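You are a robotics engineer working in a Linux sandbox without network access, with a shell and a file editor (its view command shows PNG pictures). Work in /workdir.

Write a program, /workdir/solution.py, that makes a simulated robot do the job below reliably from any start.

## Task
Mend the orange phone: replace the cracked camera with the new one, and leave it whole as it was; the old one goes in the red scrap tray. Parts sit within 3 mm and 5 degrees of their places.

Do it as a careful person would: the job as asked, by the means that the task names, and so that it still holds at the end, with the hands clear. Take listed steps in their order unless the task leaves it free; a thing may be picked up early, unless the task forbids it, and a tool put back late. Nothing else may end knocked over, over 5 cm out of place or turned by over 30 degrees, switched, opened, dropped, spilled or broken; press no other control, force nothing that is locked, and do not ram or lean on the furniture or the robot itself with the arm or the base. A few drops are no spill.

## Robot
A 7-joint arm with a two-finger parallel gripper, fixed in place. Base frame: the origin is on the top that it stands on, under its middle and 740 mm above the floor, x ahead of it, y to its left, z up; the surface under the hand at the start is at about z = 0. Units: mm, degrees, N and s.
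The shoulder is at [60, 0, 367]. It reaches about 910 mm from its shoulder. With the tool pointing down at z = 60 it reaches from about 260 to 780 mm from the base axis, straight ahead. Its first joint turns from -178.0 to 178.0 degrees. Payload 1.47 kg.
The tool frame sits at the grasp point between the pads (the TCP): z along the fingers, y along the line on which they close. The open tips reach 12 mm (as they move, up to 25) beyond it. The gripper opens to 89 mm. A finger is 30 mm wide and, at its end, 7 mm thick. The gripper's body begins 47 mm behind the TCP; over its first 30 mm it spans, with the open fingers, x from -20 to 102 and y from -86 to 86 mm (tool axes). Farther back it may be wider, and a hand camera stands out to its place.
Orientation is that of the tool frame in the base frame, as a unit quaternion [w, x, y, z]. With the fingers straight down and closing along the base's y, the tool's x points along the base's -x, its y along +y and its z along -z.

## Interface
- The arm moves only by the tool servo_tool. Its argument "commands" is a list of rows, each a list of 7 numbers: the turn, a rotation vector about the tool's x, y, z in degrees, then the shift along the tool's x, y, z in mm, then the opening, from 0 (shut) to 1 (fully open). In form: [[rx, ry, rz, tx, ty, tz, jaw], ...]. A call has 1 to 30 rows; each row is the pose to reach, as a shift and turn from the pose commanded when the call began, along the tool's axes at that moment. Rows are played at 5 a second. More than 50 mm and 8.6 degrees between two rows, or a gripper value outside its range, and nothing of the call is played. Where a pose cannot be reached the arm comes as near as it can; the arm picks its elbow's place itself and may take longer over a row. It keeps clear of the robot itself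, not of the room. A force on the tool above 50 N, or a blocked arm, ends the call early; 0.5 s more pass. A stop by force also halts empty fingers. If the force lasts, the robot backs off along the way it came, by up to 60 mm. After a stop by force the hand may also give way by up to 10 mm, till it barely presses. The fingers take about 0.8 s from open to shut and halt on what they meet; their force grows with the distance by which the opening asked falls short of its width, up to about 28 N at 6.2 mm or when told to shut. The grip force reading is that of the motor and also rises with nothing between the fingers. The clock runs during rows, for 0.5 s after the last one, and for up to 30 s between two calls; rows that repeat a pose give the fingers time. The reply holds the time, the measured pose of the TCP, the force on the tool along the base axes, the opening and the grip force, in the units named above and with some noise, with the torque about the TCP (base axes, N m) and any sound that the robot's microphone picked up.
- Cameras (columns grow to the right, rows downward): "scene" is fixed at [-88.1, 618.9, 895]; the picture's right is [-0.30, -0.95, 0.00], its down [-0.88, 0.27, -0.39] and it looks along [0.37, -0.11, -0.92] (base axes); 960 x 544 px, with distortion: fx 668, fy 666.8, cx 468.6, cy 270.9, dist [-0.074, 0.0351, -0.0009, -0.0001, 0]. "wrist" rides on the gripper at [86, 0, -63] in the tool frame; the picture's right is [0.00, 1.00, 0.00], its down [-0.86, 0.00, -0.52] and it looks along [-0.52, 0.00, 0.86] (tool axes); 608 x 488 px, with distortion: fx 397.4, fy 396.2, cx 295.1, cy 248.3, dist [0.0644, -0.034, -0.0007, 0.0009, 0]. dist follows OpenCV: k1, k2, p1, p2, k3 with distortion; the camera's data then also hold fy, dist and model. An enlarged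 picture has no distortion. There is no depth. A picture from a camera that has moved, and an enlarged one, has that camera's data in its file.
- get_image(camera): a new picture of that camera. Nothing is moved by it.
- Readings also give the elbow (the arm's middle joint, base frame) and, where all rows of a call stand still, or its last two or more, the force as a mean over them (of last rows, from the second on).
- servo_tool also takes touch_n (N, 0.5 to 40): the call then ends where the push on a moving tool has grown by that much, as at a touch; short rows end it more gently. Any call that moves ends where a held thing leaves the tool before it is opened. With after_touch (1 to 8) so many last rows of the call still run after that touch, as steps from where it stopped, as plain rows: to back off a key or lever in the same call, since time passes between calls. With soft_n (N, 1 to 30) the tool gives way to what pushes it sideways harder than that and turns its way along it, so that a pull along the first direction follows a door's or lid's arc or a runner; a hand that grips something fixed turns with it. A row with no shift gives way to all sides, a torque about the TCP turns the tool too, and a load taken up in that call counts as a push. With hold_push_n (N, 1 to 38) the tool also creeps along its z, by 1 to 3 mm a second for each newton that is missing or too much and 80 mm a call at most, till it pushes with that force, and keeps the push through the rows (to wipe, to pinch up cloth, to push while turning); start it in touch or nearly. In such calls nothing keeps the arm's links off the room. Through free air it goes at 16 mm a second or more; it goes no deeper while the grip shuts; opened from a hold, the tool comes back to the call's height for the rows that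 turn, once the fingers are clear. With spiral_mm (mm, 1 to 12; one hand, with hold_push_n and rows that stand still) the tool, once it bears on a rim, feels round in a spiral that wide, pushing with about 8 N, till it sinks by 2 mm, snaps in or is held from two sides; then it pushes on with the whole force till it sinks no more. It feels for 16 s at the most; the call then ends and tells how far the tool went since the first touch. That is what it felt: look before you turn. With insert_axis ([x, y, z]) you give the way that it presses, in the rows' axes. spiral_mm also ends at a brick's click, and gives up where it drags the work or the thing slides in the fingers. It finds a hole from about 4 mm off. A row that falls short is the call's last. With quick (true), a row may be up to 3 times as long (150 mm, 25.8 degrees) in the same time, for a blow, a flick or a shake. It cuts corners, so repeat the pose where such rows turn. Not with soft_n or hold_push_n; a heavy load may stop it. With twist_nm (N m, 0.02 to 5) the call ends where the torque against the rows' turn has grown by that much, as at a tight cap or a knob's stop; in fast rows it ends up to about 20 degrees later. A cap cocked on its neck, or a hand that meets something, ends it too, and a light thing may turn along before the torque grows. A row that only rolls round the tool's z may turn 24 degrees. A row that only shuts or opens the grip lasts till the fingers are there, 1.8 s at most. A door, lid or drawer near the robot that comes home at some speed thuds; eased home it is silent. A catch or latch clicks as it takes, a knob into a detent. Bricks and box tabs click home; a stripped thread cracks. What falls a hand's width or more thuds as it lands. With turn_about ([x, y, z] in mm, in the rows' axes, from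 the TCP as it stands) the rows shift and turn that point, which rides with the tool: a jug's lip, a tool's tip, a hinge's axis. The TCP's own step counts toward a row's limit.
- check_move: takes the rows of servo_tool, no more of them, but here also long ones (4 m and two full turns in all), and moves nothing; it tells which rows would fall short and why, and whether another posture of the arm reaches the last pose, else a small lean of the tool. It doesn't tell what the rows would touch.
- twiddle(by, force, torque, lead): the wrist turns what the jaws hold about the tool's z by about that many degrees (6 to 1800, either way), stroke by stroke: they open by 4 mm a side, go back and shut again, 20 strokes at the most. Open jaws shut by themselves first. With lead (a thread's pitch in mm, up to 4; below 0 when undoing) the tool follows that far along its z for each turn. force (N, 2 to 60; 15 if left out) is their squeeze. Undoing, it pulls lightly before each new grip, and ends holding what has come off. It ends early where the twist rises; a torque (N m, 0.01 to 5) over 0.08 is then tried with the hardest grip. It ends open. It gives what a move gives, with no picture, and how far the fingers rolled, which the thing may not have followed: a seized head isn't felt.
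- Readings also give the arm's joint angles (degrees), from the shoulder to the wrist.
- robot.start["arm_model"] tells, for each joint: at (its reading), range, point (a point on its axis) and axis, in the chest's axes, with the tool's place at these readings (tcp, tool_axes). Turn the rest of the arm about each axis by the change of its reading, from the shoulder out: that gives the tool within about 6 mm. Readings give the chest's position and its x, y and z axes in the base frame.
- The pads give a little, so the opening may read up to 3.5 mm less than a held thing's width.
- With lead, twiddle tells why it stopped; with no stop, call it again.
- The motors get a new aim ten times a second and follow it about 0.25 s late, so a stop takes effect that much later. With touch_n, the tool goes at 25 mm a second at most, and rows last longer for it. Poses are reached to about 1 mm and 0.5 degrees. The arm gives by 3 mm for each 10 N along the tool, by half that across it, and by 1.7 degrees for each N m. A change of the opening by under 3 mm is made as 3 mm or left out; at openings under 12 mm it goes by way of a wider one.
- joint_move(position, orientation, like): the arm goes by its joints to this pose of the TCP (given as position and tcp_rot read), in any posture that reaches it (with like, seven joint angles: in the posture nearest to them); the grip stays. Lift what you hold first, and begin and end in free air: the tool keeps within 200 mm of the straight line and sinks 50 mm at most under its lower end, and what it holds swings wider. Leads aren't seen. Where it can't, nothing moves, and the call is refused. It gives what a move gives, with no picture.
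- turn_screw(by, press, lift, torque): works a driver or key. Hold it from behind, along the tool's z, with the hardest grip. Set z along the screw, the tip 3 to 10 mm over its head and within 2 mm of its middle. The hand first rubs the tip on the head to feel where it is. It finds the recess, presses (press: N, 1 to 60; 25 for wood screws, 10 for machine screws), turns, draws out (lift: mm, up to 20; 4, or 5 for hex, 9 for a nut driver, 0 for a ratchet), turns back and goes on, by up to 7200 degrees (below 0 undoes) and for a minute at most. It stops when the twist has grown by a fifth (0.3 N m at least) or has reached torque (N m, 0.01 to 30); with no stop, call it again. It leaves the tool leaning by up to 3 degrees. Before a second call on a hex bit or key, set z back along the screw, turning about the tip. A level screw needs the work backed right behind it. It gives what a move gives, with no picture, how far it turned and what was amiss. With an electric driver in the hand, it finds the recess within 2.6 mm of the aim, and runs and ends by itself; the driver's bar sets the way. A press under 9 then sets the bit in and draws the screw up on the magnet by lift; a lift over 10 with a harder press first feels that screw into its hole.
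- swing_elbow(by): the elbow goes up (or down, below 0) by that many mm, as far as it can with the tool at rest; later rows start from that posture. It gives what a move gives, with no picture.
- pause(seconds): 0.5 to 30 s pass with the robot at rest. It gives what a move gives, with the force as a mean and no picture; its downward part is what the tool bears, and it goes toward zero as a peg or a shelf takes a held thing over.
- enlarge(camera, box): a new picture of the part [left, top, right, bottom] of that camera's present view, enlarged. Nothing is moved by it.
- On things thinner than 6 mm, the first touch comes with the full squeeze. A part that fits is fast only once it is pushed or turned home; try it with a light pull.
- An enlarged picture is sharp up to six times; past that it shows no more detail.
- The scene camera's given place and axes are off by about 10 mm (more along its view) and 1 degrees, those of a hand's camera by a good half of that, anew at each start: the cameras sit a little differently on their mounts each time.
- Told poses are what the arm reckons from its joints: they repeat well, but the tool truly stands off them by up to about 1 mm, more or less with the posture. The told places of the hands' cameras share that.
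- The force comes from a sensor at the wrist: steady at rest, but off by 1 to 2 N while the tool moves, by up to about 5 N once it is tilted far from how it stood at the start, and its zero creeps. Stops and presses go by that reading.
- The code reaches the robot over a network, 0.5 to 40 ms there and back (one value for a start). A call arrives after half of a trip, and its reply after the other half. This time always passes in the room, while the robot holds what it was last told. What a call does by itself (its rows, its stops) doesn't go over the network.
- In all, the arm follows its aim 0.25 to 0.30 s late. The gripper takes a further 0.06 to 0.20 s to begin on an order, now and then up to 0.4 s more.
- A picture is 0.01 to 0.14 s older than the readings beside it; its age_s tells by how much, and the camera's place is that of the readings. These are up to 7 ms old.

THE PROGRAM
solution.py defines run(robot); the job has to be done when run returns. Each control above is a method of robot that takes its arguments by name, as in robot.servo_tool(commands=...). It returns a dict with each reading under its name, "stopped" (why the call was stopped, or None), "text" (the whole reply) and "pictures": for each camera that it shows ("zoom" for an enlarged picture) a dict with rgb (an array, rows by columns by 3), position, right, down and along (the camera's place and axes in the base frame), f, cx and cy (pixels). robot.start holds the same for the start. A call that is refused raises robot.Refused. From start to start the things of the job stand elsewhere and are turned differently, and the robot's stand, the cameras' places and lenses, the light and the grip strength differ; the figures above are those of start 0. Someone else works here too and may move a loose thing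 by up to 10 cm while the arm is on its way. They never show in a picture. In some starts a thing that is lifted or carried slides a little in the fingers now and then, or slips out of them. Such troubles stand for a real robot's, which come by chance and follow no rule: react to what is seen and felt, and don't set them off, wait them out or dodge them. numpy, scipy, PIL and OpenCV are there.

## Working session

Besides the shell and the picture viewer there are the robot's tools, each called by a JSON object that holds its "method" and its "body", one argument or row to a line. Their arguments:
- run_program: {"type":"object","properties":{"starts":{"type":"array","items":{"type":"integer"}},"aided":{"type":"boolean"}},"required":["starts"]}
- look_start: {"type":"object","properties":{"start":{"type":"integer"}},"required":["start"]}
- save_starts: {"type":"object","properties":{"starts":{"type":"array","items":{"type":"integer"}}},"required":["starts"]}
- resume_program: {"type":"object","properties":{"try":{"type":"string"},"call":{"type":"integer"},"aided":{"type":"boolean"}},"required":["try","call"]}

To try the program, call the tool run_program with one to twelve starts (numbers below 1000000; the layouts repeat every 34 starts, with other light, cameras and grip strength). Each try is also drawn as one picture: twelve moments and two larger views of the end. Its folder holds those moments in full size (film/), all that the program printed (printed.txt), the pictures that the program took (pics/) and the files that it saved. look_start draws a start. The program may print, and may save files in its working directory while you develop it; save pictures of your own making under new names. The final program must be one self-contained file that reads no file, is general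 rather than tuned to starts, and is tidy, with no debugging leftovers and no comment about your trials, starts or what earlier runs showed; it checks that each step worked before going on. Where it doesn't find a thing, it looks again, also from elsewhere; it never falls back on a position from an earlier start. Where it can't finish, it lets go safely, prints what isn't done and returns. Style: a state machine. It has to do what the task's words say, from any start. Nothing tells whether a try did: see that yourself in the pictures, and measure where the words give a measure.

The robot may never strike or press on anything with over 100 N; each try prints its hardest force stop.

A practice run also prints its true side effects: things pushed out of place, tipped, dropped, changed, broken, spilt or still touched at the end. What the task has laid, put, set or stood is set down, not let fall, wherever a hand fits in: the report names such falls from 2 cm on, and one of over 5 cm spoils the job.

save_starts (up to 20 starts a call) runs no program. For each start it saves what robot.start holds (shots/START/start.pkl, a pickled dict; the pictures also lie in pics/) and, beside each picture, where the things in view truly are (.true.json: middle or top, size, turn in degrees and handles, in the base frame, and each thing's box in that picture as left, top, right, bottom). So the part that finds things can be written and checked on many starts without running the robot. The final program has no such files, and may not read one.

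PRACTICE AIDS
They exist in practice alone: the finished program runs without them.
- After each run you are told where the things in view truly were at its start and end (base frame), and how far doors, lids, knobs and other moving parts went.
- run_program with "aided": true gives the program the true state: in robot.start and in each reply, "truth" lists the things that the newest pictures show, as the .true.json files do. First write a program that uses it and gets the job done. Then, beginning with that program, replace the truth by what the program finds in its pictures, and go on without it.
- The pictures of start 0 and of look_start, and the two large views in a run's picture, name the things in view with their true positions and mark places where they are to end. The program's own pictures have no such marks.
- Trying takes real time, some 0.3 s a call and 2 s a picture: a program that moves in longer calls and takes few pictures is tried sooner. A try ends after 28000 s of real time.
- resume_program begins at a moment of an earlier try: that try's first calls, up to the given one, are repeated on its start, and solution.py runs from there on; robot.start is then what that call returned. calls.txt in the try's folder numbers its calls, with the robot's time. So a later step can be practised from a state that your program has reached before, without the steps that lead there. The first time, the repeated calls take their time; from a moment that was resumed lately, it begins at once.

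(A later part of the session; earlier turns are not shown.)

```bash
cd /workdir; sed -n 1,470p dev/job.py
```

```text
# ---------------------------------------------------------------- the parts

def is_white(image):
    return (image.min(axis=-1) > 90) & (np.ptp(image, axis=-1) < 0.3 * image.max(axis=-1))


def is_grey(image):
    return np.ptp(image, axis=-1) < 0.4 * image.max(axis=-1) + 12


def shows_crack(view, pose):
    """Whether light lines cross the dark ring of a camera's lens."""
    ring = [(*(3.2 * direction(angle)), 0) for angle in range(0, 360, 3)]
    corners = [(a, b, 0) for a in (-5.2, 5.2) for b in (-5.2, 5.2)]
    lens, frame = (view.sample(view.project(apply(pose, places))[None])[0, :, 0] for places in (ring, corners))
    return np.mean(lens > 0.6 * np.median(frame)) > 0.03


def is_alike(pose, other):
    """Whether two poses of the tool put the fingers in about the same place."""
    return np.linalg.norm(pose[:2, 3] - other[:2, 3]) < 5 and abs(wrap(yaw_of(pose) - yaw_of(other), 180)) < 18


@dataclass(eq=False)
class Part:
    """A part of the phone. Its frame is that of its shape, with x toward the phone's camera end."""

    name: str
    shape: Shape
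    colour: Callable
    length: float
    width: float
    thickness: float
    seat: np.ndarray
    bite: float                 # how far the fingertips reach below the part's top
    entry: float                # how far above its seat the part is still free
    slack: tuple                # how it may have shifted and turned in the fingers
    heading: float = 180.0
    pad_offset: float = 0.0     # where the part lies along the tool's x
    play: float = 9.0           # how much wider than the part the fingers open
    loose_bite: float = None
    squeeze: float = 0.0        # the opening asked in a grip: a soft part is not squeezed flat
    blank: np.ndarray = None    # places on it of one shade, which tell it from things with a like outline
    attitude: str = "up"        # or down, leaning, standing
    seated: bool = True
    astray: bool = False        # it left the fingers and may lie in the way
    place: np.ndarray = None
    attempts: int = 0
    bad_grasps: list = field(default_factory=list)      # poses of the tool at which a grip came to nothing

    @property
    def is_camera(self):
        return self.shape is CAMERA

    @property
    def is_flat(self):
        return self.attitude in ("up", "down")

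    @property
    def seat_gap(self):
        """A part that rests higher than this over its seat has caught on a rim."""
        return 2.2 + self.entry / 10

    @property
    def face(self):
        return CAMERA_BACK if self.attitude == "down" else self.shape

    def span(self, turn):
        return self.length if round(turn / 90) % 2 else self.width

    def grasp(self, place, turn=0.0, offset=None, lean=0.0):
        """The tool's pose on the part lying at a place; no fingertip comes nearer to its floor for a lean or tilt."""
        half, depth = self.span(turn) / 2, tip_depth(self.span(turn))
        bite = self.bite if self.seated or self.loose_bite is None else self.loose_bite
        slope = np.degrees(np.arcsin((place @ flat(0, 0, 0, self.heading + turn))[2, 0]))
        pose = place @ hand_pose(0, 0, 0, self.heading + turn, lean - slope)
        pad = apply(pose, (self.pad_offset if offset is None else offset, 0, depth))
        pose = moved(pose, apply(place, (0, 0, -bite)) - pad)
        lowest = apply(pose, list(product((-15, 15), (-half, half), (depth,))))[:, 2].min()
        floor = apply(place, self.corners())[:, 2].min()
        return moved(pose, (0, 0, max(floor + self.thickness - bite - lowest, 0)))

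    def corners(self):
        return np.array(list(product((-0.5, 0.5), (-0.5, 0.5), (0, -1)))) * (self.length, self.width, self.thickness)

    def rim(self):
        """Places on the top face, just inside its edge."""
        inset = 1 + 0.08 * self.length
        places = patch(self.length - inset, self.width - inset)
        return places[np.any(np.abs(places[:, :2]) == np.abs(places[:, :2]).max(axis=0), axis=1)]

    def block(self):
        pose = self.seat if self.seated else self.place
        return Block(flat(*pose[:3, 3], yaw_of(pose)), self.length, self.width)


def camera_part(name, seated):
    return Part(name, CAMERA, is_gold, 12.8, 12.8, 4.4, flat(48, 15, 30.7), 3.5, 6, (1, 3, 0.3, 1, 0.01, 2),
                heading=90, pad_offset=-6, play=5, seated=seated)


def phone_layers():
    """What covers the camera, from the outside in."""
    return [
        Part("bumper case", CASE, is_orange, 124.6, 61.6, 11.0, flat(0, 0, CASE_HEIGHT), 9.15, 13,
             (4, 1, 2, 0.01, 2, 2), loose_bite=8.15, squeeze=44),
        Part("rear shell", SHELL, is_white, 121, 58, 9.9, flat(0, 0, 34.1), 7.2, 13, (4, 1, 2, 0.01, 2, 2)),
        Part("top shield", SHIELD, is_grey, 37.7, 54, 8.6, flat(36.7, 0, 33.0), 4.8, 11, (4, 1, 1.5, 0.01, 2, 2)),
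        Part("lens bracket", BRACKET, is_grey, 14, 48, 5.6, flat(48, 0, 32.2), 3.65, 8, (3, 1, 0.7, 0.01, 1.5, 2),
             blank=BRACKET_METAL),
    ]


# ---------------------------------------------------------------- the job

BATTERY_HEIGHT, CARRY_HEIGHT, TRAVEL_HEIGHT, SAFE_HEIGHT = 31.3, 41.0, 90.0, 370.0
CASE_CROWN = 0.5        # the case's back stands this much higher than its edges show
TIP_GAP = 0.8           # between the fingertips and what a camera lies on
CORNER_OFFSET = -11.0   # a leaning hand holds a part at the corner of its fingers
HOVER = 22.0            # the last look at a part is taken from this far above its grasp
MOST_ATTEMPTS = 14
PHONE_GOLD = [Block(flat(11.7, 0.6, 31.3), 9.5, 50), Block(flat(25.7, -12.7, 31), 11, 14),
              Block(flat(47.5, 15, 26.6), 5, 11)]      # battery label, SIM reader, contact in the socket


class Repair:
    """The state machine. Each state is a method that returns the next one, or None at the end."""

    def __init__(self, robot):
        self.robot = robot
        self.hand = Hand(robot)
        self.eyes = Eyes(self.hand)
        self.bench = None
        self.layers = phone_layers()
        self.old, self.new = camera_part("cracked camera", True), camera_part("new camera", False)
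        self.part = self.new    # the part being worked on
        self.hold = None        # its pose in the tool frame while it is gripped
        self.measured = self.new_ready = self.scrapped = self.tray_dragged = False
        self.setups = 0
        self.trouble = None

    def run(self):
        state = self.find_phone
        while state is not None:
            try:
                state = state()
            except (Trouble, self.robot.Refused) as trouble:
                self.trouble = trouble
                state = self.recover

    # ------------------------------------------------------------ states: getting one's bearings

    def find_phone(self):
        hand = self.hand
        self.setups += 1
        if self.setups > 4:
            return self.give_up
        hand.frame = np.eye(4)
        hand.rise(SAFE_HEIGHT, 40)
        room = Grid((-900, -900), (900, 900), 3.0)
        for swing in (0, 35, -70, -35, 140):
            if swing:
                hand.travel(flat(0, 0, 0, swing) @ hand.pose)
            picture = self.robot.get_image(camera="scene")["pictures"]["scene"]
            phone = spot_phone(View(picture, camera_pose(picture)), room)
            if phone is None:
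                phone = spot_phone(self.eyes.look(), room)
            if phone is not None:
                hand.frame = flat(*phone[:2, 3], 0, yaw_of(phone))
                return self.measure_jig
        raise Trouble("the phone does not show")

    def measure_jig(self):
        hand, eyes = self.hand, self.eyes
        hand.unwind(hand_pose(-60, -20, SAFE_HEIGHT))
        grid = Grid.around((-40, 0), 170, 2.0)
        eyes.gains = eyes.gains * BENCH_COLOUR / bench_colour(*eyes.look().plan(grid, 0))
        phone = spot_phone(eyes.look(), grid)
        if phone is None:
            raise Trouble("the phone is not where it seemed to be")
        hand.frame = hand.frame @ flat(*phone[:2, 3], 0, yaw_of(phone))
        views = []
        for stop in ((0, 60, 160), (0, -60, 160), (5, 0, 125), (0, 0, 130, 135), (0, 0, 130, 90), (0, 0, 140, 50)):
            hand.travel(hand_pose(*stop))
            hand.rest(1)
            views.append(eyes.look())
        error, jig, share = calibrate(views)
        if share < 0.5:
            raise Trouble("the jig's screws could not be measured")
        eyes.error, hand.frame = eyes.error @ error, hand.frame @ jig
        return self.feel_height

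    def feel_height(self):
        """Pictures do not tell how far the fingertips are below the hand's camera; a light touch on the case does."""
        hand, eyes = self.hand, self.eyes
        self.sight_jig()
        hand.opening = 18
        level = CASE_HEIGHT + CASE_CROWN + tip_depth(hand.opening)
        self.approach(hand_pose(-8, 0, level + 10))
        if not hand.touch_down(20):
            raise Trouble("the phone was not felt")
        early = flat(0, 0, hand.height - level)
        hand.frame = hand.frame @ early
        eyes.error = inverse(early @ eyes.mount) @ eyes.mount @ eyes.error
        self.measured = True
        return self.choose_step

    # ------------------------------------------------------------ states: what comes next

    def choose_step(self):
        self.part, state = self.next_step()
        self.part.attempts += 1
        if self.part.attempts > MOST_ATTEMPTS:
            return self.give_up
        self.survey()
        return state

    def next_step(self):
        if not self.new_ready:
            return self.new, self.check_new_camera
        if self.old.seated:
            for part in self.layers + [self.old]:
                if part.seated:
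                    return part, self.pull_off
                if part.astray:
                    return part, self.fetch
        if not self.scrapped:
            return self.old, self.fetch
        for part in [self.new] + self.layers[::-1]:
            if not part.seated:
                return part, self.fetch
        return self.old, self.final_check

    def deliver(self):
        """Where the part in the hand goes."""
        part = self.part
        if part is self.old:
            return self.scrap if self.bench.tray is not None else self.lay_aside
        if part.attitude == "down" and abs(self.hold[0, 3] - CORNER_OFFSET) < 3 and abs(self.lean_of_hold()) < 3:
            return self.stand_on_edge
        return self.seat if self.scrapped and self.is_held_square() else self.lay_aside

    def recover(self):
        """Sets down what the hand still holds and takes the hand up."""
        hand = self.hand
        hand.unload()
        if self.hold is not None:
            if self.holding() and not self.part.seated:
                try:
                    self.lay_aside()
                except (Trouble, self.robot.Refused):
                    if self.holding():
                        hand.touch_down(hand.height, 3, 2)
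            if self.hold is not None:
                self.release()
                self.part.astray = True
        hand.shift((0, 0, max(TRAVEL_HEIGHT - hand.height, 10)), 15)
        return self.choose_step if self.measured else self.find_phone

    def give_up(self):
        missing = [] if self.scrapped else ["the cracked camera is not in the scrap tray"]
        missing += [f"the {part.name} is not fitted" for part in [self.new] + self.layers[::-1] if not part.seated]
        print(f"Not done: {'; '.join(missing) or 'the last check'}. The last trouble: {self.trouble}.")
        self.hand.shift((0, 0, max(200 - self.hand.height, 0)))
        return None

    # ------------------------------------------------------------ states: taking a part

    def check_new_camera(self):
        self.locate()
        self.new_ready = self.new.attitude == "up"
        return self.choose_step if self.new_ready else self.pick_up

    def pull_off(self):
        part, hand = self.part, self.hand
        hand.sounds = ""
        self.grip(part.seat, part.grasp(part.seat), part.width + part.play)
        self.measure_hold(part.slack[:3] + (0.01, 0.01, 2))
        part.seat = self.eyes.tool @ self.hold
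        hand.shift((0, 0, CARRY_HEIGHT + part.thickness - part.seat[2, 3]), 2)
        part.seated = not (self.holding() or hand.heard("pop"))
        if not self.holding():
            raise Trouble(f"the {part.name} slipped")
        return self.deliver

    def fetch(self):
        self.locate()
        if self.part is self.old and self.bench.in_tray(self.old.place[:3, 3]):
            self.scrapped = True
            return self.choose_step
        return self.pick_up

    def pick_up(self):
        part = self.part
        grasp, opening = self.plan_grasp()
        if (grasp is None or part.bad_grasps) and not self.tray_dragged and self.bench.is_beside_tray(part.block()):
            return self.drag_tray
        if grasp is None:
            return self.drag_part
        part.bad_grasps.append(grasp)
        self.grip(part.place, grasp, opening)
        self.lift()
        part.bad_grasps.clear()
        return self.deliver

    def drag_tray(self):
        """The scrap tray hems the part in: it is slid a little way off, once."""
        tray, self.bench.tray, self.tray_dragged = self.bench.tray, None, True
        foot = apply(tray, np.column_stack([1.04 * TRAY.places[::2], np.full(len(TRAY.places[::2]), -TRAY_DEPTH)]))
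        self.drag(*self.plan_drag(apply(tray, (0, 0, -TRAY_DEPTH)), foot, 36, [self.part.block()]))
        self.part.bad_grasps.clear()
        return self.choose_step

    def drag_part(self):
        """Where the fingers have no room round a part, they rest on it and slide it into the open."""
        part = self.part
        top = part.place[:3, 3] + (0, 0, (part.length - part.thickness) * (part.attitude == "standing"))
        foot = apply(part.place, patch(0.8 * part.length, 0.8 * part.width, z=1 - part.thickness))
        start, way = self.plan_drag(top, foot, 58, self.bench.blocks(self.others()))
        self.drag(start, way)
        part.place = moved(part.place, way)
        return self.choose_step

    # ------------------------------------------------------------ states: putting a part somewhere

    def lay_aside(self):
        part = self.part
        if part.attitude == "standing":
            stances = [(0, 55), (30, 55), (-30, 55)]
        else:
            heading = part.heading if part.is_camera else yaw_of(inverse(self.hold))
            stances = [(heading, self.lean_of_hold()), (heading + 180, self.lean_of_hold())]
        spots = self.free_spots()
        goal = self.first_clear((self.resting_pose(spot, *stance) for stance in stances for spot in spots), 6)
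        if goal is None:
            raise Trouble(f"there is no room for the {part.name}")
        self.set_down(goal)
        return self.choose_step

    def scrap(self):
        tray = self.bench.tray
        spots = apply(tray, [(x, y, -TRAY_DEPTH) for x, y in ((-8, 0), (-8, 15), (-8, -15), (8, 0))])
        outward = self.hand.bearing(tray) - yaw_of(self.hand.frame)
        stances = [(heading, 0) for heading in (90, 135, 180, 45)] + [(outward, lean) for lean in (12, 22, 32, 42)]
        goal = self.first_clear((self.resting_pose(spot, *stance) for stance in stances for spot in spots), 5)
        if goal is None:
            raise Trouble("the scrap tray is out of reach")
        self.carry_over(goal)
        seen = find_tray([self.eyes.look()], Grid.around(tray[:2, 3], 130, 1.5))
        if seen is None:
            raise Trouble("the scrap tray has moved")
        if np.linalg.norm(seen[:2, 3] - tray[:2, 3]) > 8:
            self.bench.tray = seen
            return self.scrap
        self.set_down(goal)
        return self.choose_step

    def stand_on_edge(self):
        """The first half of turning the camera over, on top of the phone, where the hand can lie almost level."""
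        part, hand = self.part, self.hand
        poses = (self.resting_pose((x, 0, self.phone_top()), heading, lean)
                 for heading in (0, -20, 15) for lean in (80, 76) for x in (-20, -5))
        goal = self.first_clear(poses, 2, over=PHONE.pose[:3, 3] + (0, 0, 2))
        if goal is None:
            raise Trouble(f"there is no room to turn the {part.name} over")
        self.set_down(goal)
        part.attitude = "standing"
        hand.rise(TRAVEL_HEIGHT + 30)
        hand.go(hand_pose(*hand.pose[:3, 3], yaw_of(goal)))
        self.straighten()
        self.grip(part.place, part.grasp(part.place, offset=CORNER_OFFSET), part.width + 8)
        return self.lay_aside

    def seat(self):
        part, hand = self.part, self.hand
        self.sight_jig(part.heading)
        self.carry_over(part.seat @ inverse(self.hold))
        if self.is_squashed():
            self.let_spring_back()
        for twist in (0, 0.6, -0.6):
            self.measure_hold(part.slack)
            if not self.is_held_square():
                return self.lay_aside
            if self.insert(part.seat @ flat(0, 0, 0, twist) @ inverse(self.hold)):
                self.press()
                self.release()
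                return self.check_seat if hand.snapped() else self.press_from_above
            self.carry_over(part.seat @ inverse(self.hold))
        raise Trouble(f"the {part.name} does not go in")

    def press_from_above(self):
        part, hand = self.part, self.hand
        hand.set_opening(0)
        hand.go(part.seat @ hand_pose(0, 0, tip_depth(0) + 8, part.heading), 10)
        if hand.touch_down(8 + 2) and hand.height < part.seat[2, 3] + tip_depth(0) + part.seat_gap + 1:
            self.press()
        hand.shift((0, 0, 20), 5)
        return self.check_seat

    def check_seat(self):
        part = self.part
        self.hand.opening = min(part.width + 30, OPEN)
        self.approach(moved(part.grasp(part.seat), (0, 0, HOVER)))
        pose, share = self.refit(part.seat, part.slack)
        part.seated = share > 0.5 and self.is_at_seat(pose)
        if not part.seated:
            part.place = pose
            raise Trouble(f"the {part.name} does not sit right")
        if part.length > 30:
            self.follow_phone(pose)
        return self.choose_step

    def final_check(self):
        self.locate()
        self.scrapped = self.bench.in_tray(self.old.place[:3, 3])
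        return None if self.scrapped else self.choose_step

    # ------------------------------------------------------------ handling a part

    def holding(self):
        """The fingers' width tells, save with a squashed part, which has to be seen."""
        part, hand = self.part, self.hand
        if self.hold is None or hand.opening != part.squeeze:
            return False
        if not self.is_squashed():
            return hand.width > 3.5
        view = self.eyes.look()
        top = view.tool @ flat(27, 0, self.hold[2, 3])
        beside = np.vstack([patch(14, 1, y=side * (hand.width / 2 + 3)) for side in (-1, 1)])
        between = patch(14, hand.width - 6)
        return share_of(part.colour, view, top, between) > 0.8 and share_of(part.colour, view, top, beside) < 0.3

    def shown_width(self):
        """How wide a squashed part shows in front of the fingers; less, once it has slid down between them."""
        view = self.eyes.look()
        across = np.array(list(product((28, 34, 40), np.arange(-26, 26, 0.2), (self.hold[2, 3],))))
        return min(52 * share_of(self.part.colour, view, view.tool, across), self.hand.width)

    def is_squashed(self):
        return self.part.squeeze > 0 and self.hand.width < self.part.width - 4

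    def let_spring_back(self):
        """The rubber case takes its shape again close above the phone; it is lowered slowly while it does."""
        part, hand = self.part, self.hand
        depth = tip_depth(hand.width)
        hand.go(moved(part.seat @ inverse(self.hold), (0, 0, part.entry + 2)), 1)
        hand.close(part.squeeze)
        self.hold = moved(self.hold, (0, 0, tip_depth(hand.width) - depth))
        if self.is_squashed():
            raise Trouble(f"the {part.name} has lost its shape")

    def lean_of_hold(self):
        """The hand's lean at which the part lies level."""
        return float(np.degrees(np.arcsin(self.hold[0, 2])))

    def is_held_square(self):
        """Whether the part lies in the fingers so that they fit into the phone with it."""
        part = self.part
        off = inverse(self.hold @ part.grasp(np.eye(4)))
        along, deep = (3, 1.3) if part.is_camera else (6, 5)
        return (part.attitude == "up" and abs(off[0, 3]) < along and abs(off[2, 3]) < deep
                and np.linalg.norm(turn_of(off)) < 6)

    def is_at_seat(self, pose):
        off = apply(inverse(self.part.seat) @ pose, self.part.corners()) - self.part.corners()
        return np.abs(off[:, :2]).max() < 3.5 and np.abs(off[:, 2]).max() < 2.2

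    def follow_phone(self, pose):
```

```bash
cd /workdir; sed -n 470,920p dev/job.py
```

```text
    def follow_phone(self, pose):
        """The phone has some play in its jig: moves the outer parts' seats along with the part just fitted."""
        before = self.part.seat
        drift = flat(*pose[:2, 3], 0, yaw_of(pose)) @ inverse(flat(*before[:2, 3], 0, yaw_of(before)))
        for part in self.layers[:self.layers.index(self.part) + 1]:
            part.seat = drift @ part.seat

    def sight_jig(self, heading=180.0):
        """The told pose of the tool strays with the arm's posture: fits the frame to the jig's screws anew."""
        if self.hold is None:
            self.approach(hand_pose(*(8 * direction(heading)), TRAVEL_HEIGHT + 20, heading))
        else:
            self.carry_over(hand_pose(*(8 * direction(heading)), CARRY_HEIGHT, heading))
        self.hand.rest(1)
        drift = jig_drift(self.eyes.look())
        if drift is not None:
            self.hand.frame = self.hand.frame @ drift

    def refit(self, guess, slack, reach=4.0):
        """Takes a close look at the part; gives its pose and the share of its edges that were found."""
        part = self.part
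        self.hand.rest(1)
        view = self.eyes.look_at(guess, part.length + 24, part.width + 24)
        best, best_share = guess, 0.0
        for slide in (0, -4, 4, -8, 8):
            pose, share = fit([view], part.face, moved(guess, slide * view.tool[:3, 0]), slack, reach, 0.4)
            if share > best_share:
                best, best_share = pose, share
            if share > 0.75:
                break
        return best, best_share

    def measure_hold(self, slack):
        pose, share = self.refit(self.hand.pose @ self.hold, slack)
        hold = inverse(self.eyes.tool) @ pose
        if share < 0.5 or not self.holding():
            raise Trouble(f"the {self.part.name} does not show in the fingers")
        self.hold = hold

    def grip(self, place, goal, opening):
        part, hand = self.part, self.hand
        hand.opening = opening
        self.approach(moved(goal, (0, 0, HOVER)))
        if part.is_flat:
            seen, share = self.refit(place, (4, 4, 0.01 if part.seated else part.slack[2], 0.01, 0.01, 4))
            if share < 0.5:
                raise Trouble(f"the {part.name} is not where it was")
            place, goal = seen, seen @ inverse(place) @ goal
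        hand.go(moved(goal, (0, 0, part.thickness + 5 if part.is_flat else 16)), 10)
        doubt = part.is_camera * (1.7 if JIG.beside(place[:3, 3]) < 15 else 4.5)
        if hand.sink(moved(goal, (0, 0, -doubt - TIP_GAP * part.is_camera)), 3):
            early = hand.height + TIP_GAP - goal[2, 3]
            if early > 4.4:
                raise Trouble(f"a finger met something beside the {part.name}")
            if early < 1.2:
                hand.shift((0, 0, TIP_GAP))
                place = moved(place, (0, 0, early * part.is_camera))
        hand.close(part.squeeze)
        self.hold = inverse(hand.pose) @ place
        if not self.holding() or hand.width > max(opening - 3, 19):
            raise Trouble(f"the fingers missed the {part.name}")

    def lift(self):
        """Lifts the part a little; if it slides in the fingers, it is put back at once."""
        before = self.shown_width() if self.is_squashed() else None
        self.hand.shift((0, 0, 8), 2)
        if not self.holding():
            raise Trouble(f"the {self.part.name} slipped")
        if before is not None and self.shown_width() < before - 2.3:
            self.hand.touch_down(8, 3)
            self.release()
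            raise Trouble(f"the {self.part.name} slid in the fingers")

    def insert(self, home):
        """Lowers the part into its place, feeling round for it if need be; true if it is ready to be pressed home."""
        hand = self.hand
        hand.go(moved(home, (0, 0, self.part.entry + 2)), 5)
        hand.settle(moved(home, (0, 0, self.part.entry + 2)), 0.3, 4)
        hand.sounds = ""
        hand.sink(moved(home, (0, 0, -2)))
        if hand.height > home[2, 3] + self.part.seat_gap and self.holding():
            hand.rest(3, hold_push_n=6, spiral_mm=3)
            hand.unload()
        if not self.holding():
            raise Trouble(f"the {self.part.name} slipped")
        return hand.height < home[2, 3] + self.part.seat_gap

    def press(self):
        for force in (8, 14, 20, 26, 32, 38):
            if self.hand.snapped():
                break
            self.hand.rest(5, hold_push_n=force, soft_n=2)
        self.hand.unload()

    def release(self):
        part, hand = self.part, self.hand
        pose = hand.pose @ self.hold
        middle = apply(pose, part.corners()).mean(axis=0)
        top = self.support(middle) + part.thickness
        if PHONE.beside(middle) < 0:
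            top = min(top, pose[2, 3])
        part.place, self.hold = flat(*middle[:2], top, yaw_of(pose)), None
        hand.set_opening(max(hand.width, part.width) + part.play, 3)
        hand.shift((0, 0, 20), 5)

    def drag(self, start, way):
        hand = self.hand
        hand.opening = 0
        self.approach(moved(start, (0, 0, 14)))
        if not hand.touch_down(18, 2):
            raise Trouble("there is nothing under the fingers to drag")
        count = int(np.linalg.norm(way) / 2)
        hand.play([np.r_[0, 0, 0, way @ hand.pose[:3, :3] * k / count] for k in range(1, count + 1)], hold_push_n=3)
        hand.unload()
        hand.shift((0, 0, 20), 5)

    def resting_pose(self, spot, heading, lean):
        """The tool's pose with the part over a spot and the lowest point of both at the spot's level."""
        pose = hand_pose(0, 0, 0, heading, lean)
        corners = apply(pose @ self.hold, self.part.corners())
        tips = apply(pose, [(x, 0, tip_depth(self.hand.width)) for x in (-15, 15)])
        return moved(pose, np.subtract(spot, (*corners.mean(axis=0)[:2], min(corners[:, 2].min(), tips[:, 2].min()))))

    def carry_over(self, goal):
        """Carries the part, just high enough to clear the phone, until it is above a pose."""
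        heading = yaw_of(goal)
        level = self.resting_pose((0, 0, CARRY_HEIGHT + 11 * self.is_squashed()), heading, 0)[2, 3]
        leaning = tilt_of(goal) < 172
        above = placed(goal, (*goal[:2, 3], max(level + 5 * leaning, goal[2, 3] + 10)))
        self.approach(hand_pose(*above[:3, 3], heading) if leaning else above, level, 20)
        if leaning:
            self.hand.go(above, 10)
        if not self.holding():
            raise Trouble(f"the {self.part.name} was lost on the way")

    def set_down(self, goal):
        hand = self.hand
        if np.linalg.norm(hand.pose[:2, 3] - goal[:2, 3]) > 3 or np.linalg.norm(hand.offset_to(goal)[:3]) > 3:
            self.carry_over(goal)
        met = hand.touch_down(hand.height - goal[2, 3] - 6, 6, 3) or hand.touch_down(18, 3)
        if not (met and self.holding()):
            raise Trouble(f"the {self.part.name} did not come to rest")
        if hand.height > goal[2, 3] + 4.5:
            self.bench.bumps.append(Block(flat(*goal[:2, 3], TRAY_HEIGHT), self.part.length, self.part.width))
            raise Trouble(f"something lies under the {self.part.name}")
        self.release()
        self.part.astray = False

    # ------------------------------------------------------------ finding room

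    def phone_top(self):
        return max([BATTERY_HEIGHT] + [part.seat[2, 3] for part in self.layers[:2] if part.seated])

    def others(self):
        """The phone and the parts, but for the one being worked on."""
        return PHONE_BODY + [part.block() for part in self.layers + [self.old, self.new]
                             if part is not self.part and (part.seated or part.place is not None)]

    def support(self, place):
        """The height of what a thing at this place lies on."""
        return max([self.bench.level(place)] + [block.pose[2, 3] for block in [JIG] + self.others()
                                                if block.beside(place) < 1.5 and block.pose[2, 3] < place[2] + 1])

    def clearance(self, poses, opening, over=None):
        """The hand's room at these poses; what lies under the place "over" bears the part and is not in the way."""
        blocks = [block for block in self.others()
                  if over is None or block.beside(over) > 0 or block.pose[2, 3] > over[2]]
        return self.bench.clearance(poses, opening, blocks)

    def first_clear(self, poses, room, over=None):
        opening = max(self.hand.width, self.part.width) + self.part.play
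        for pose in poses:
            if self.hand.reaches(pose) and self.clearance([pose], opening, over)[0] > room:
                return pose
        return None

    def free_spots(self):
        """Places where the part would lie level with room round it, the best first."""
        part, bench = self.part, self.bench
        spots = Grid((-220, -230), (110, 260), 5.0).points(0).reshape(-1, 3)
        under = spots[:, None] + patch(part.length, part.width)
        margin = 26 if part.is_camera else 11
        on_mat, on_table = bench.room(bench.mat, under) > margin, bench.room(bench.table, under) > margin
        bare = morph(bench.table | bench.mat, cv2.MORPH_CLOSE, 9, bench.grid)
        free = bench.room(bare, spots[:, None] + patch(30, part.width + 24)) > 5
        for block in bench.blocks(self.others()):
            free &= block.beside(under).min(axis=1) > (26 if block.half.max() < 7 else margin + 4)
        spots[:, 2] = MAT_HEIGHT * on_mat
        cost = (np.linalg.norm(spots - (-10, 0, 0), axis=1) + 400 * on_table
                + 2 * np.maximum(50 - JIG.beside(under).min(axis=1), 0))
        return [spots[k] for k in np.argsort(cost) if free[k] and (on_mat[k] or on_table[k])]

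    def plan_grasp(self):
        """The grasp on a loose part that is nearest to the wanted one and leaves the fingers room, and its opening."""
        part = self.part
        wanted = CORNER_OFFSET if part.attitude in ("down", "standing") else part.pad_offset
        sides = (0, 180) if part.length > 75 or part.is_camera and not part.is_flat else (0, 90, 180, 270)
        lifts = (0, 1.5, 3, 4.5)[:2 if part.is_flat else 4] if PHONE.beside(part.place[:3, 3]) < 0 else (0,)
        over = apply(part.place, (0, 0, 1.5 - part.thickness))
        best, best_cost = (None, None, None), np.inf
        for side, skew in product(sides, (0, 12, -12, 24, -24, 38, -38) if part.is_camera else (0,)):
            span = part.span(side)
            opening = np.abs(direction(skew)).sum() * span + part.play + (1.5 if part.is_flat else 4)
            stances = [(offset, 0) for offset in (wanted, *np.linspace(-1, 1, 13) * (8 + 0.4 * part.span(side + 90)))]
            stances += [(way * CORNER_OFFSET, way * lean) for way in (1, -1) for lean in (6, 10, 14, 18, 24)]
            options = list(product(stances, lifts))
            poses = [moved(part.grasp(part.place, side + skew, *stance), (0, 0, lift)) for stance, lift in options]
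            rooms = np.where(self.clearance(poses, span - 1, over) > 0, self.clearance(poses, opening, over), 0)
            for ((offset, lean), lift), pose, room in zip(options, poses, rooms):
                cost = (abs(offset - wanted) / 3 + (skew / 12) ** 2 + abs(lean) / 2 + 3 * lift + 2 * max(4 - room, 0)
                        + abs(wrap(yaw_of(pose) - part.heading)) / 200 + 20 * abs(pose[2, 1])
                        + 2 * (side != 0 and not part.is_camera)
                        + 3 * sum(is_alike(pose, bad) for bad in part.bad_grasps))
                if cost < best_cost and room > 0 and abs(pose[2, 1]) < 0.5 and self.hand.reaches(pose):
                    best, best_cost = (pose, opening, side), cost
        pose, opening, side = best
        if part.is_camera and pose is not None:
            part.place = part.place @ flat(0, 0, 0, side)
        return pose, opening

    def plan_drag(self, top, foot, farthest, blocks):
        """A pose with the shut fingers on top of a thing, and a way that takes its foot away from these blocks."""
        ways = np.array([(*(farthest * share * direction(angle)), 0)
                         for angle in range(0, 360, 15) for share in (0.25, 0.5, 0.75, 1)])
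        shares = np.linspace(0, 1, 7)[:, None]
        paths = (ways[:, None] * shares)[:, :, None] + foot
        gaps = self.bench.gaps(paths, self.others() + blocks).min(axis=2)
        apart = np.min([block.beside(paths) if block.pose[2, 3] > foot[:, 2].min() else block.gap(paths)
                        for block in blocks], axis=0).min(axis=2)
        gains = np.minimum(apart[:, -1], 30) - apart[:, 0] - 0.05 * np.linalg.norm(ways, axis=1)
        open_ways = (gaps.min(axis=1) > np.minimum(gaps[:, 0], 2) - 1) & (gains > 2)
        poses = [hand_pose(*top + (0, 0, tip_depth(0)), heading) @ flat(x, y, 0)
                 for x, y in product((0, -6, 6, -11, 11), (0, -4, 4)) for heading in range(30, 331, 15)]
        for way in ways[open_ways][np.argsort(-gains[open_ways])]:
            rooms = np.min([self.clearance([moved(pose, by) for pose in poses], 0) for by in shares * way], axis=0)
            for k in np.argsort(-np.minimum(rooms, 3), kind="stable"):
                if rooms[k] > 1 and self.hand.reaches(poses[k]) and self.hand.reaches(moved(poses[k], way)):
                    return poses[k], way
        raise Trouble(f"the fingers have no room round the {self.part.name}")

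    def approach(self, goal, level=TRAVEL_HEIGHT, step=40.0):
        """Goes to a pose by way of a level; a turn that has no room on the way is made over the jig."""
        hand = self.hand
        above = moved(goal, (0, 0, max(level - goal[2, 3], 0)))
        if self.hold is not None:
            hand.rise(level, 3)
        if np.linalg.norm(hand.pose[:2, 3] - goal[:2, 3]) > 8 or np.linalg.norm(hand.offset_to(goal)[:3]) > 8:
            hand.rise(level, step / 3)
            if self.bench is not None and self.bench.clearance(hand.route(above, 15), hand.opening, []).min() < 3:
                for pose in (hand.pose, above):
                    hand.travel(placed(pose, (-40, 0, pose[2, 3])), step)
            hand.travel(above, step)
        if np.linalg.norm(hand.offset_to(goal)) > 2:
            hand.go(goal, step / 3)

    def straighten(self):
        if self.hand.is_twisted():
            self.hand.rise(SAFE_HEIGHT - 100, 40)
            self.hand.unwind(hand_pose(-60, -20, SAFE_HEIGHT, 135))

    def overview(self, side):
        self.hand.rise(TRAVEL_HEIGHT)
        self.hand.opening = OPEN
        if abs(wrap(yaw_of(self.hand.pose) - 180)) > 30 or tilt_of(self.hand.pose) < 145:
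            self.approach(hand_pose(-30, 0, 200, yaw_of(self.hand.pose)))
            self.straighten()
        self.approach(hand_pose(-20, 85 * side, 340, lean=25))

    def survey(self):
        views = []
        for side in (-1, 1):
            self.overview(side)
            views.append(self.eyes.look())
        if self.bench is None:
            self.bench = Bench(views)
        else:
            self.bench.update(views)
        self.sight_jig()

    # ------------------------------------------------------------ finding a loose part

    def look_from(self, x, y, z):
        """Takes the open hand to a place near this one from which it can look down."""
        offsets = sorted(product(range(-160, 161, 20), repeat=2), key=lambda offset: np.hypot(*offset))
        for pose in (hand_pose(x + dx, y + dy, z) for dx, dy in offsets):
            if self.hand.reaches(pose) and self.bench.clearance([pose], OPEN, [])[0] > 8:
                self.hand.opening = OPEN
                self.approach(pose)
                self.hand.rest(1)
                return
        raise Trouble(f"the {self.part.name} lies out of sight")

    def locate(self):
        """Finds the loose part: where it was last seen, else all over the bench."""
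        part = self.part
        inspect = self.inspect_camera if part.is_camera else self.inspect_layer
        guess, part.place = part.place, None
        if guess is not None:
            part.place = inspect(guess)
        for side in (1, -1):
            if part.place is None:
                self.overview(side)
                guesses = self.camera_guesses() if part.is_camera else self.layer_guesses()
                self.sight_jig()
                part.place = next((pose for pose in map(inspect, guesses) if pose is not None), None)
        if part.place is None:
            raise Trouble(f"the {part.name} does not show")

    def layer_guesses(self):
        """Looks for the part lying on the bench or on the phone, or leaning on one of the phone's sides."""
        part = self.part
        step = 1.5 if part.length > 100 else 0.9
        yaws = range(0, 360, 4 if part.length > 100 else 6)
        wide, close = self.eyes.look(), self.eyes.look_at(JIG.pose, 190 + part.length, 160 + part.length)
        planes = [(wide, flat(0, 0, part.thickness + 1), Grid((-270, -330), (250, 330), step)),
                  (close, flat(0, 0, part.seat[2, 3] + 4), Grid((-100, -70), (100, 70), step))]
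        planes += [(close, flat(*(np.array([72, 42]) * direction(side)), 23, side) @ rigid(turn=(0, tilt, 0)),
                    Grid((-60, -110), (75, 110), step)) for side in (0, 90, 180, 270) for tilt in (18, 38)]
        found = []
        for view, plane, grid in planes:
            for guess in search(view.within(plane), part.shape, grid, 0, yaws, 4 if view is wide else 2):
                pose, share = fit([view], part.shape, plane @ guess, (9, 9, 9, 7, 7, 9))
                if self.bench.read(self.bench.tall_gap, pose[:3, 3]) > 4:
                    found.append((share * (0.3 + share_of(part.colour, view, pose, part.rim())), pose))
        guesses = []
        for _, pose in sorted(found, key=lambda entry: -entry[0]):
            if all(np.abs(apply(pose, part.corners()) - apply(other, part.corners())).max() > 8 for other in guesses):
                guesses.append(pose)
        return guesses[:4]

    def inspect_layer(self, guess):
        """The pose of the wanted layer if it lies near the guess; notes its attitude."""
        part = self.part
        x, y, z = guess[:3, 3]
        views = []
        for side in (-1, 1):
            self.look_from(x, y + 25 * side, z + 75 + 0.5 * part.length)
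            views.append(self.eyes.look_at(guess, part.length + 50, part.width + 50))
        yaws = np.add.outer((0, 180), np.arange(-24, 25, 3)).ravel()
        grid = Grid.around((0, 0), part.shape.radius + 30, 0.5 + part.length / 250)
        best, best_share = None, 0.62
        for view in views:
            for pose in search(view.within(guess), part.shape, grid, 0, yaws, 2):
                pose, _ = fit([view], part.shape, guess @ pose, (5, 5, 5, 5, 5, 5), 4)
                for reach in (5, 2):
                    pose, share = fit(views, part.shape, pose, (5, 5, 5, 3, 3, 5), reach)
                if share > best_share and self.is_plausible(views, pose):
                    best, best_share = pose, share
        if best is None:
            return None
        level = self.bench.level(best[:3, 3]) + part.thickness
        lies_flat = tilt_of(best) < 4.5 and abs(level - best[2, 3]) < 3
        part.attitude = "leaning" if tilt_of(best) > 12 or part.astray and not lies_flat else "up"
        return flat(*best[:2, 3], level, yaw_of(best)) if lies_flat else best

    def is_plausible(self, views, pose):
        """Whether the layer could lie in this pose, and shows its colour there."""
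        part = self.part
        rim = apply(pose, part.rim())
        sunk = any(np.any((block.beside(rim) < -2) & (rim[:, 2] < block.pose[2, 3] - 1))
                   for block in [JIG] + self.others())
        lowest = apply(pose, part.corners())[:, 2].min()
        level = self.bench.level(pose[:3, 3])
        mottled = part.blank is not None and min(mottling(view, pose, part.blank) for view in views) > 0.16
        coloured = np.mean([share_of(part.colour, view, pose, part.rim()) for view in views])
        return level - 3.5 < lowest < CASE_HEIGHT + 3 and coloured > 0.65 and not (sunk or mottled)

    def gold_patches(self, view, grid, z, gap):
        """Patches of gold of a camera's size, other than the phone's own gold and the other camera."""
        image, valid = view.plan(grid, z)
        gold = is_gold(cv2.GaussianBlur(image, (0, 0), 0.9)) & valid
        other = self.old if self.part is self.new else self.new
        place = other.seat if other.seated else other.place
        for block in PHONE_GOLD + ([] if place is None else [Block(place, 16, 16)]):
            gold &= block.beside(view.slide_to(grid.points(z), block.pose[2, 3])) > 0
        return [places for places in blobs(morph(gold, cv2.MORPH_CLOSE, gap, grid), grid, 14)
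                if 7 < np.ptp(places, axis=0).max() < 26]

    def camera_guesses(self):
        grid = Grid((-280, -300), (260, 320), 0.7)
        found = []
        for view in self.eyes.quarters():
            for places in self.gold_patches(view, grid, 4, 8):
                place = np.r_[places.mean(axis=0), 4]
                if self.bench.read(self.bench.tall_gap, place) < 4:
                    continue
                for block, top in ((PHONE, self.phone_top()), (JIG, SCREW_HEIGHT)):
                    if block.beside(view.slide_to(place, top + 3)) < 0:
                        place = view.slide_to(place, top + 3)
                        break
                found.append((min(len(places) * grid.step ** 2, 120), place))
        guesses = []
        for _, place in sorted(found, key=lambda entry: -entry[0]):
            if all(np.linalg.norm(place - guess[:3, 3]) > 12 for guess in guesses):
                guesses.append(flat(*place))
        return guesses[:5]

    def inspect_camera(self, guess):
        """The pose of the wanted camera if it lies near the guess; notes its attitude."""
        part = self.part
        x, y, z = guess[:3, 3]
        views, sights = [], []
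        for side in (-1, 1):
            self.look_from(x + 20, y + 45 * side, z + 150)
            view = self.eyes.look_at(guess, 56, 56)
            patches = self.gold_patches(view, Grid.around((x, y), 28, 0.25), z, 4)
            if not patches:
                return None
            centre, sides, angle = cv2.minAreaRect(patches[0].astype(np.float32))
            views.append(view)
            sights.append((np.r_[centre, z], angle + 90 * (sides[0] < sides[1]), max(sides)))
        levels = np.arange(2.0, 46.0, 0.5)
        misses = [np.linalg.norm(views[0].slide_to(sights[0][0], level) - views[1].slide_to(sights[1][0], level))
                  for level in levels]
        z = levels[np.argmin(misses)]
        middle = np.mean([view.slide_to(sight[0], z) for view, sight in zip(views, sights)], axis=0)
        for part.attitude in ("up", "down"):
            pose = self.fit_flat_camera(views, middle)
            if pose is not None:
                cracked = all(shows_crack(view, pose) for view in views)
                return pose if part.attitude == "down" or cracked == (part is self.old) else None
        if min(misses) > 5 or min(sight[2] for sight in sights) < 9:
            return None
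        propped = any(block.beside(middle) < 10 for block in self.bench.blocks(self.others()))
        part.attitude = "leaning" if propped else "standing"
        along = np.degrees(np.angle(sum(np.exp(2j * np.radians(sight[1])) for sight in sights))) / 2
        return flat(*middle[:2], self.support(middle - (0, 0, 2)) + part.thickness, along)

    def fit_flat_camera(self, views, middle):
        part = self.part
        top = self.support(middle) + part.thickness
        rim = [(a, b, 0) for a in (-5.4, 5.4) for b in (-5.4, 5.4)]
        for level in (top, middle[2]):
            pose = search(views[0], part.face, Grid.around(middle, 15, 0.25), level, range(0, 90, 5), 1)[0]
            pose, share = fit(views, part.face, pose, (3, 3, 3, 1.5, 1.5, 9), 2)
            blank = np.mean([share_of(is_gold, view, pose, patch(6, 6)) for view in views])
            framed = np.mean([share_of(is_gold, view, pose, rim) for view in views])
            faced = blank > 0.8 if part.attitude == "down" else blank < 0.3
            if share > 0.7 and framed > 0.7 and tilt_of(pose) < 4 and faced:
                known = abs(top - pose[2, 3]) < 1.5 and PHONE.beside(middle) > 0
                return flat(*pose[:2, 3], top if known else pose[2, 3], yaw_of(pose))
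        return None


def run(robot):
    Repair(robot).run()
```

```bash
cd /workdir; ls -d */ | head -30; ls -d */06* 2>/dev/null | head -40; cat dev/logf.sh; cat dev/bench.py
```

```text
__pycache__/
dev/
pics/
runs/
shots/
start0/
runs/060_start16
runs/060_start35
runs/060_start37
runs/060_start39
runs/060_start45
runs/060_start48
runs/060_start51
runs/060_start52
runs/061_start68
runs/061_start69
runs/061_start70
runs/061_start71
runs/061_start72
runs/061_start73
runs/061_start74
runs/061_start75
runs/061_start76
runs/061_start81
runs/061_start85
runs/061_start87
runs/062_start102
runs/062_start103
runs/062_start76
runs/062_start77
runs/062_start78
runs/062_start79
runs/062_start80
runs/062_start82
runs/062_start83
runs/062_start84
runs/062_start86
runs/062_start87
runs/064_start86
f () 
{ 
    grep -v "jig \[\|survey\|^recover" runs/$1/log.txt | awk -v a=$2 -v b=$3 '{n=0; if (match($0,/(call|#|refit|grip|inspect_layer|inspect_camera|release|!!) +[0-9]+/)) {s=substr($0,RSTART,RLENGTH); gsub(/[^0-9]/,"",s); n=s+0; last=n} else n=last; if (n>=a && n<=b) print}' | cut -c1-190 | sed 's/  */ /g'
}


# ---------------------------------------------------------------- the bench

BENCH_COLOUR = np.array([120.0, 140.0, 155.0])
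MAT_HEIGHT, TRAY_HEIGHT, TRAY_DEPTH, PLATE_HEIGHT, POST_HEIGHT = 2.0, 16.0, 12.0, 3.0, 11.0


class Eyes:
    """The hand's camera, corrected for how it sits on its mount and for the colour of the light."""

    def __init__(self, hand):
        self.hand, self.robot = hand, hand.robot
        self.lens = self.robot.start["pictures"]["wrist"]
        self.mount = inverse(tool_pose(self.robot.start)) @ camera_pose(self.lens)
        self.error = np.eye(4)
        self.gains = np.ones(3)
        self.tool = None    # the tool's pose in the last picture

    def view(self, picture):
        told = inverse(self.hand.frame) @ camera_pose(picture)
        self.tool = told @ inverse(self.mount)
        return View(picture, told @ self.error, self.tool, self.hand.width, self.gains)

    def look(self):
        return self.view(self.robot.get_image(camera="wrist")["pictures"]["wrist"])

    def enlarge(self, box):
        return self.view(self.robot.enlarge(camera="wrist", box=[int(edge) for edge in box])["pictures"]["zoom"])

    def look_at(self, pose, length, width):
        """An enlarged view of a rectangle."""
        view = View(self.lens, self.hand.pose @ self.mount @ self.error)
        pixels = view.project(apply(pose, patch(length, width)))
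        scale = np.clip(np.max(np.ptp(pixels, axis=0) / view.size), 1 / 6, 0.99)
        size = view.size * scale
        corner = np.clip((pixels.min(0) + pixels.max(0) - size) / 2, 0, view.size - 1 - size)
        return self.enlarge(np.r_[corner, corner + size])

    def quarters(self):
        size = np.array(self.lens["rgb"].shape[1::-1]) - 1
        return [self.enlarge(np.r_[size * corner, size * np.add(corner, 0.57)])
                for corner in ((0, 0), (0.43, 0), (0, 0.43), (0.43, 0.43))]


class Block:
    """A box that the hand has to keep off; its pose is that of its top face."""

    def __init__(self, pose, length, width):
        self.pose, self.half = pose, np.array([length, width]) / 2

    def beside(self, points):
        beyond = np.abs(apply(inverse(self.pose), points)[..., :2]) - self.half
        return np.linalg.norm(np.maximum(beyond, 0), axis=-1) + np.minimum(beyond.max(axis=-1), 0)

    def gap(self, points):
        above = points[..., 2] - self.pose[2, 3]
        return np.where(above > 0.3, np.maximum(self.beside(points), 2 + above), self.beside(points))


JIG, PHONE = Block(flat(0, 0, SCREW_HEIGHT), 160, 100), Block(flat(0, 0, CASE_HEIGHT), 134, 74)
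PHONE_BODY = [
    Block(flat(-55, 0, 24), 20, 68), Block(flat(55, 0, 24), 20, 68),                # the jig's clamps
    Block(flat(0, 0, 27), 121, 58), Block(flat(-48, 0, 33.3), 17, 54),              # chassis, speaker box
    Block(flat(-11, 0, 31.3), 54, 49), Block(flat(26, 0.7, 30.7), 11, 42),          # battery, chip can and SIM reader
    Block(flat(48, -7, 30.7), 11, 24),                                              # the other two cameras
]


def hand_outline(opening):
    """Points on the outside of the fingers and of the hand's body, in the tool frame."""
    tip = tip_depth(opening)
    plate = product(np.linspace(-15, 15, 7), ((0, 0), (7, 0)))
    link = product((-8, 0, 8), ((10, 3.5), (13.3, 7), (14, 30)))
    fingers = [(x, side * (opening / 2 + out), tip - rise) for x, (out, rise) in [*plate, *link] for side in (-1, 1)]
    fingers += [(x, side * (opening / 2 + 7), tip - 36) for x in (-15, 15) for side in (-1, 1)]
    linkage = product((-20, 20), (-86, -43, 0, 43, 86), (-47,))
    camera = product((60, 104), (-28, 28), (-47, -77))
    wrist = [(*(58 * direction(angle)), z) for angle in range(0, 360, 30) for z in (-77, -130, -200)]
    return np.array(fingers), np.array([*linkage, *camera, *wrist], float)


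def bench_colour(image, valid):
    plain = valid & ~(is_red(image) | is_orange(image) | is_blue(image) | is_green(image))
    return np.median(image[plain], axis=0)


def find_tray(views, grid):
    """The pose of the tray's rim, or None."""
    best, best_share = None, 0.55
    for view in views:
        for guess, turn in product(search(view, TRAY, grid, TRAY_HEIGHT, range(0, 180, 4), 4), (0, 180)):
            pose, share = fit([view], TRAY, guess @ flat(0, 0, 0, turn), (9, 9, 0.4, 0.01, 0.01, 9), 4)
            if share > best_share and share_of(is_red, view, pose, patch(55, 70, z=-TRAY_DEPTH)) > 0.6:
                best, best_share = pose, share
    return best


class Bench:
    """A map of what stands round the jig, made from views from above."""

    grid = Grid((-290, -400), (290, 400), 2.0)
    cells = grid.points(0)

    def __init__(self, views):
        """The first views, with no part laid out yet, show the tall things and how far the mat goes."""
        self.stand = []     # the green plate for the new camera and the post on it
        image, seen = self.update(views)
        known = np.any([block.beside(self.cells) < 22 for block in self.blocks([PHONE])], axis=0)
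        other = morph(seen & ~(self.table | is_red(image) | known), cv2.MORPH_OPEN, 14, self.grid)
        self.tall = self.hulls(morph(other, cv2.MORPH_CLOSE, 24, self.grid), 9000)
        self.tall |= np.maximum.accumulate(self.tall & (self.cells[..., 0] > 90), axis=1)
        self.tall_gap = self.distances(~self.tall)
        self.mat_area = self.hulls(self.mat & ~self.tall, 9000)

    def update(self, views):
        """Notes where the tray and the camera's stand are, and where bench and mat lie bare."""
        image, nearest = np.zeros(self.cells.shape, np.float32), np.full(self.grid.shape, np.inf)
        for view in views:
            plan, valid = view.plan(self.grid, 0)
            distance = np.where(valid, np.linalg.norm(self.cells - view.pose[:3, 3], axis=-1), np.inf)
            plan *= BENCH_COLOUR / bench_colour(plan, valid & (self.cells[..., 0] < 100))
            image[distance < nearest] = plan[distance < nearest]
            nearest = np.minimum(nearest, distance)
        image, seen = cv2.GaussianBlur(image, (0, 0), 0.8), np.isfinite(nearest)
        self.tray, self.bumps = find_tray(views, self.grid), []
        for places in blobs(is_green(image) & (JIG.beside(self.cells) > 0), self.grid, 900):
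            centre, sides, angle = cv2.minAreaRect(places.astype(np.float32))
            if 34 < min(sides) <= max(sides) < 54:
                self.stand = [Block(flat(*centre, PLATE_HEIGHT, angle), 46, 46),
                              Block(flat(*centre, POST_HEIGHT, angle), 13, 13)]
        tone = np.log((image + 4) / BENCH_COLOUR)
        table = seen & (np.ptp(tone, axis=-1) < 0.14) & (np.abs(tone.mean(axis=-1)) < 0.8)
        self.table = morph(table, cv2.MORPH_CLOSE, 5, self.grid)
        mat = morph(is_red(image), cv2.MORPH_CLOSE, 5, self.grid)
        if self.tray is not None:
            mat &= Block(self.tray, 90, 106).beside(self.cells) > 4
        self.mat = morph(mat, cv2.MORPH_OPEN, 10, self.grid)
        return image, seen

    def hulls(self, mask, least):
        filled = np.zeros(self.grid.shape, np.uint8)
        for places in blobs(mask, self.grid, least):
            cv2.drawContours(filled, [cv2.convexHull(np.int32(self.grid.cell(places)))], 0, 1, -1)
        return filled > 0

    def distances(self, mask):
        return cv2.distanceTransform(mask.astype(np.uint8), cv2.DIST_L2, 5).clip(0, 999) * self.grid.step

    def room(self, mask, places):
        """For each row of places, how far the nearest of them is from the edge of a bare area."""
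        return self.read(self.distances(mask & ~self.tall), places).min(axis=-1)

    def read(self, layer, places):
        cells = np.clip(np.round(self.grid.cell(places)).astype(int), 0, np.array(self.grid.shape[::-1]) - 1)
        return layer[cells[..., 1], cells[..., 0]]

    def level(self, place):
        """The height of what a thing at this place would lie on."""
        if self.in_tray(place):
            return self.tray[2, 3] - TRAY_DEPTH
        mat = MAT_HEIGHT if self.read(self.mat_area, place) else 0.0
        return max([mat] + [block.pose[2, 3] for block in self.stand if block.beside(place) < 0])

    def in_tray(self, place):
        return self.tray is not None and Block(self.tray, 77, 93).beside(np.r_[place[:2], 0]) < 0

    def is_beside_tray(self, block):
        if self.tray is None or self.in_tray(block.pose[:3, 3]):
            return False
        return Block(self.tray, 85, 101).beside(apply(block.pose, patch(*2 * block.half))).min() < 18

    def blocks(self, others):
        walls = []
        if self.tray is not None:
            walls = [Block(self.tray @ flat(x, y, 0), length, width) for x, y, length, width in
                     ((40, 0, 6, 101), (-40, 0, 6, 101), (0, 48, 85, 6), (0, -48, 85, 6))]
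        return [JIG] + self.stand + self.bumps + walls + others

    def gaps(self, points, others):
        """How much room there is round each of these points."""
        behind_leaflet = points - np.maximum(points[..., 2:], 0) * [0.3, 0, 0]
        return np.min([self.read(self.tall_gap, behind_leaflet)]
                      + [block.gap(points) for block in self.blocks(others)], axis=0)

    def clearance(self, poses, opening, others):
        """For each pose of the tool, the room that its fingers have; the body counts for less, as it needs more."""
        fingers, body = hand_outline(opening)
        poses = np.asarray(poses)
        points = np.einsum("nij,pj->npi", poses[:, :3, :3], np.vstack([fingers, body])) + poses[:, None, :3, 3]
        gaps = self.gaps(points, others)
        gaps[:, len(fingers):] -= 5
        return gaps.min(axis=1)
```

```bash
cd /workdir; cat runs/062_start86/log.txt; cat runs/062_start86/calls.txt | head; cat runs/064_start86/printed.txt; cat runs/064_start86/calls.txt | head -20; ls runs/064_start86 runs/064_start86/*
```

```text
find_phone new camera call 0 t 0.0
     # 1 {} [-169.5  461.2  340.5] F [-0.2  0.2  0.5] w 88.7  stopped in row 3: the arm was blocked (arm near the robot's body)
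!! 1 a move was cut short (stopped in row 3: the arm was blocked (arm near the robot's body); the commanded pose is now the measured one)
recover new camera call 1 t 1.1
     # 3 {} [-169.5  460.5  338.7] F [ 0.  -0.1  0.2] w 88.7  stopped in row 1: the arm was blocked (arm near the robot's body)
find_phone new camera call 3 t 3.0
     # 4 {} [-169.4  461.1  339.8] F [-0.2  0.6  1. ] w 88.7  stopped in row 1: the arm was blocked (arm near the robot's body)
!! 4 a move was cut short (stopped in row 1: the arm was blocked (arm near the robot's body); the commanded pose is now the measured one)
recover new camera call 4 t 3.7
find_phone new camera call 6 t 5.6
     # 7 {} [-169.3  460.4  348.3] F [-0.1  0.  -0.1] w 88.7  stopped in row 1: the arm was blocked (arm near the robot's body)
!! 7 a move was cut short (stopped in row 1: the arm was blocked (arm near the robot's body); the commanded pose is now the measured one)
1 1.1 s servo_tool
2 2.3 s servo_tool
3 3.0 s servo_tool
4 3.7 s servo_tool
5 4.9 s servo_tool
6 5.6 s servo_tool
7 6.2 s servo_tool
[-100.9  428.5  944. ]
(0, 0, 45) every row is in reach
(60, 0, 0) every row is in reach
(60, 0, 45) every row is in reach
(120, 0, 45) every row is in reach
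(0, -60, 45) every row is in reach
(0, 60, 45) every row is in reach
(-60, 0, 45) every row is in reach
stopped in row 3: the arm was blocked (arm near the robot's body); the commanded pose is now the measured one [-169.6  461.4  338. ] [104.1, 8.3, 13.2, 105.4, -2.2, 66.3, -62.0]
None [-109.8  460.5  336.5] [99.3, 3.7, 11.2, 111.1, -0.8, 65.2, -69.2]
None [-109.4  460.6  369.8] [98.8, 2.6, 11.7, 106.9, -0.6, 70.5, -69.4]
1 0.1 s check_move
2 0.1 s check_move
3 0.1 s check_move
4 0.1 s check_move
5 0.1 s check_move
6 0.1 s check_move
7 0.2 s check_move
8 1.2 s servo_tool
9 2.6 s servo_tool
10 3.3 s servo_tool
runs/064_start86/calls.txt
runs/064_start86/film.png
runs/064_start86/printed.txt
runs/064_start86/solution.py

runs/064_start86:
calls.txt
film
film.png
pics
printed.txt
solution.py

runs/064_start86/film:
00_0s.png
01_0s.png
02_0s.png
03_0s.png
04_0s.png
05_0s.png
06_3s.png
07_3s.png
08_3s.png
09_3s.png
10_3s.png
11_3s.png

runs/064_start86/pics:
000_scene.json
000_scene.png
000_wrist.json
000_wrist.png
```

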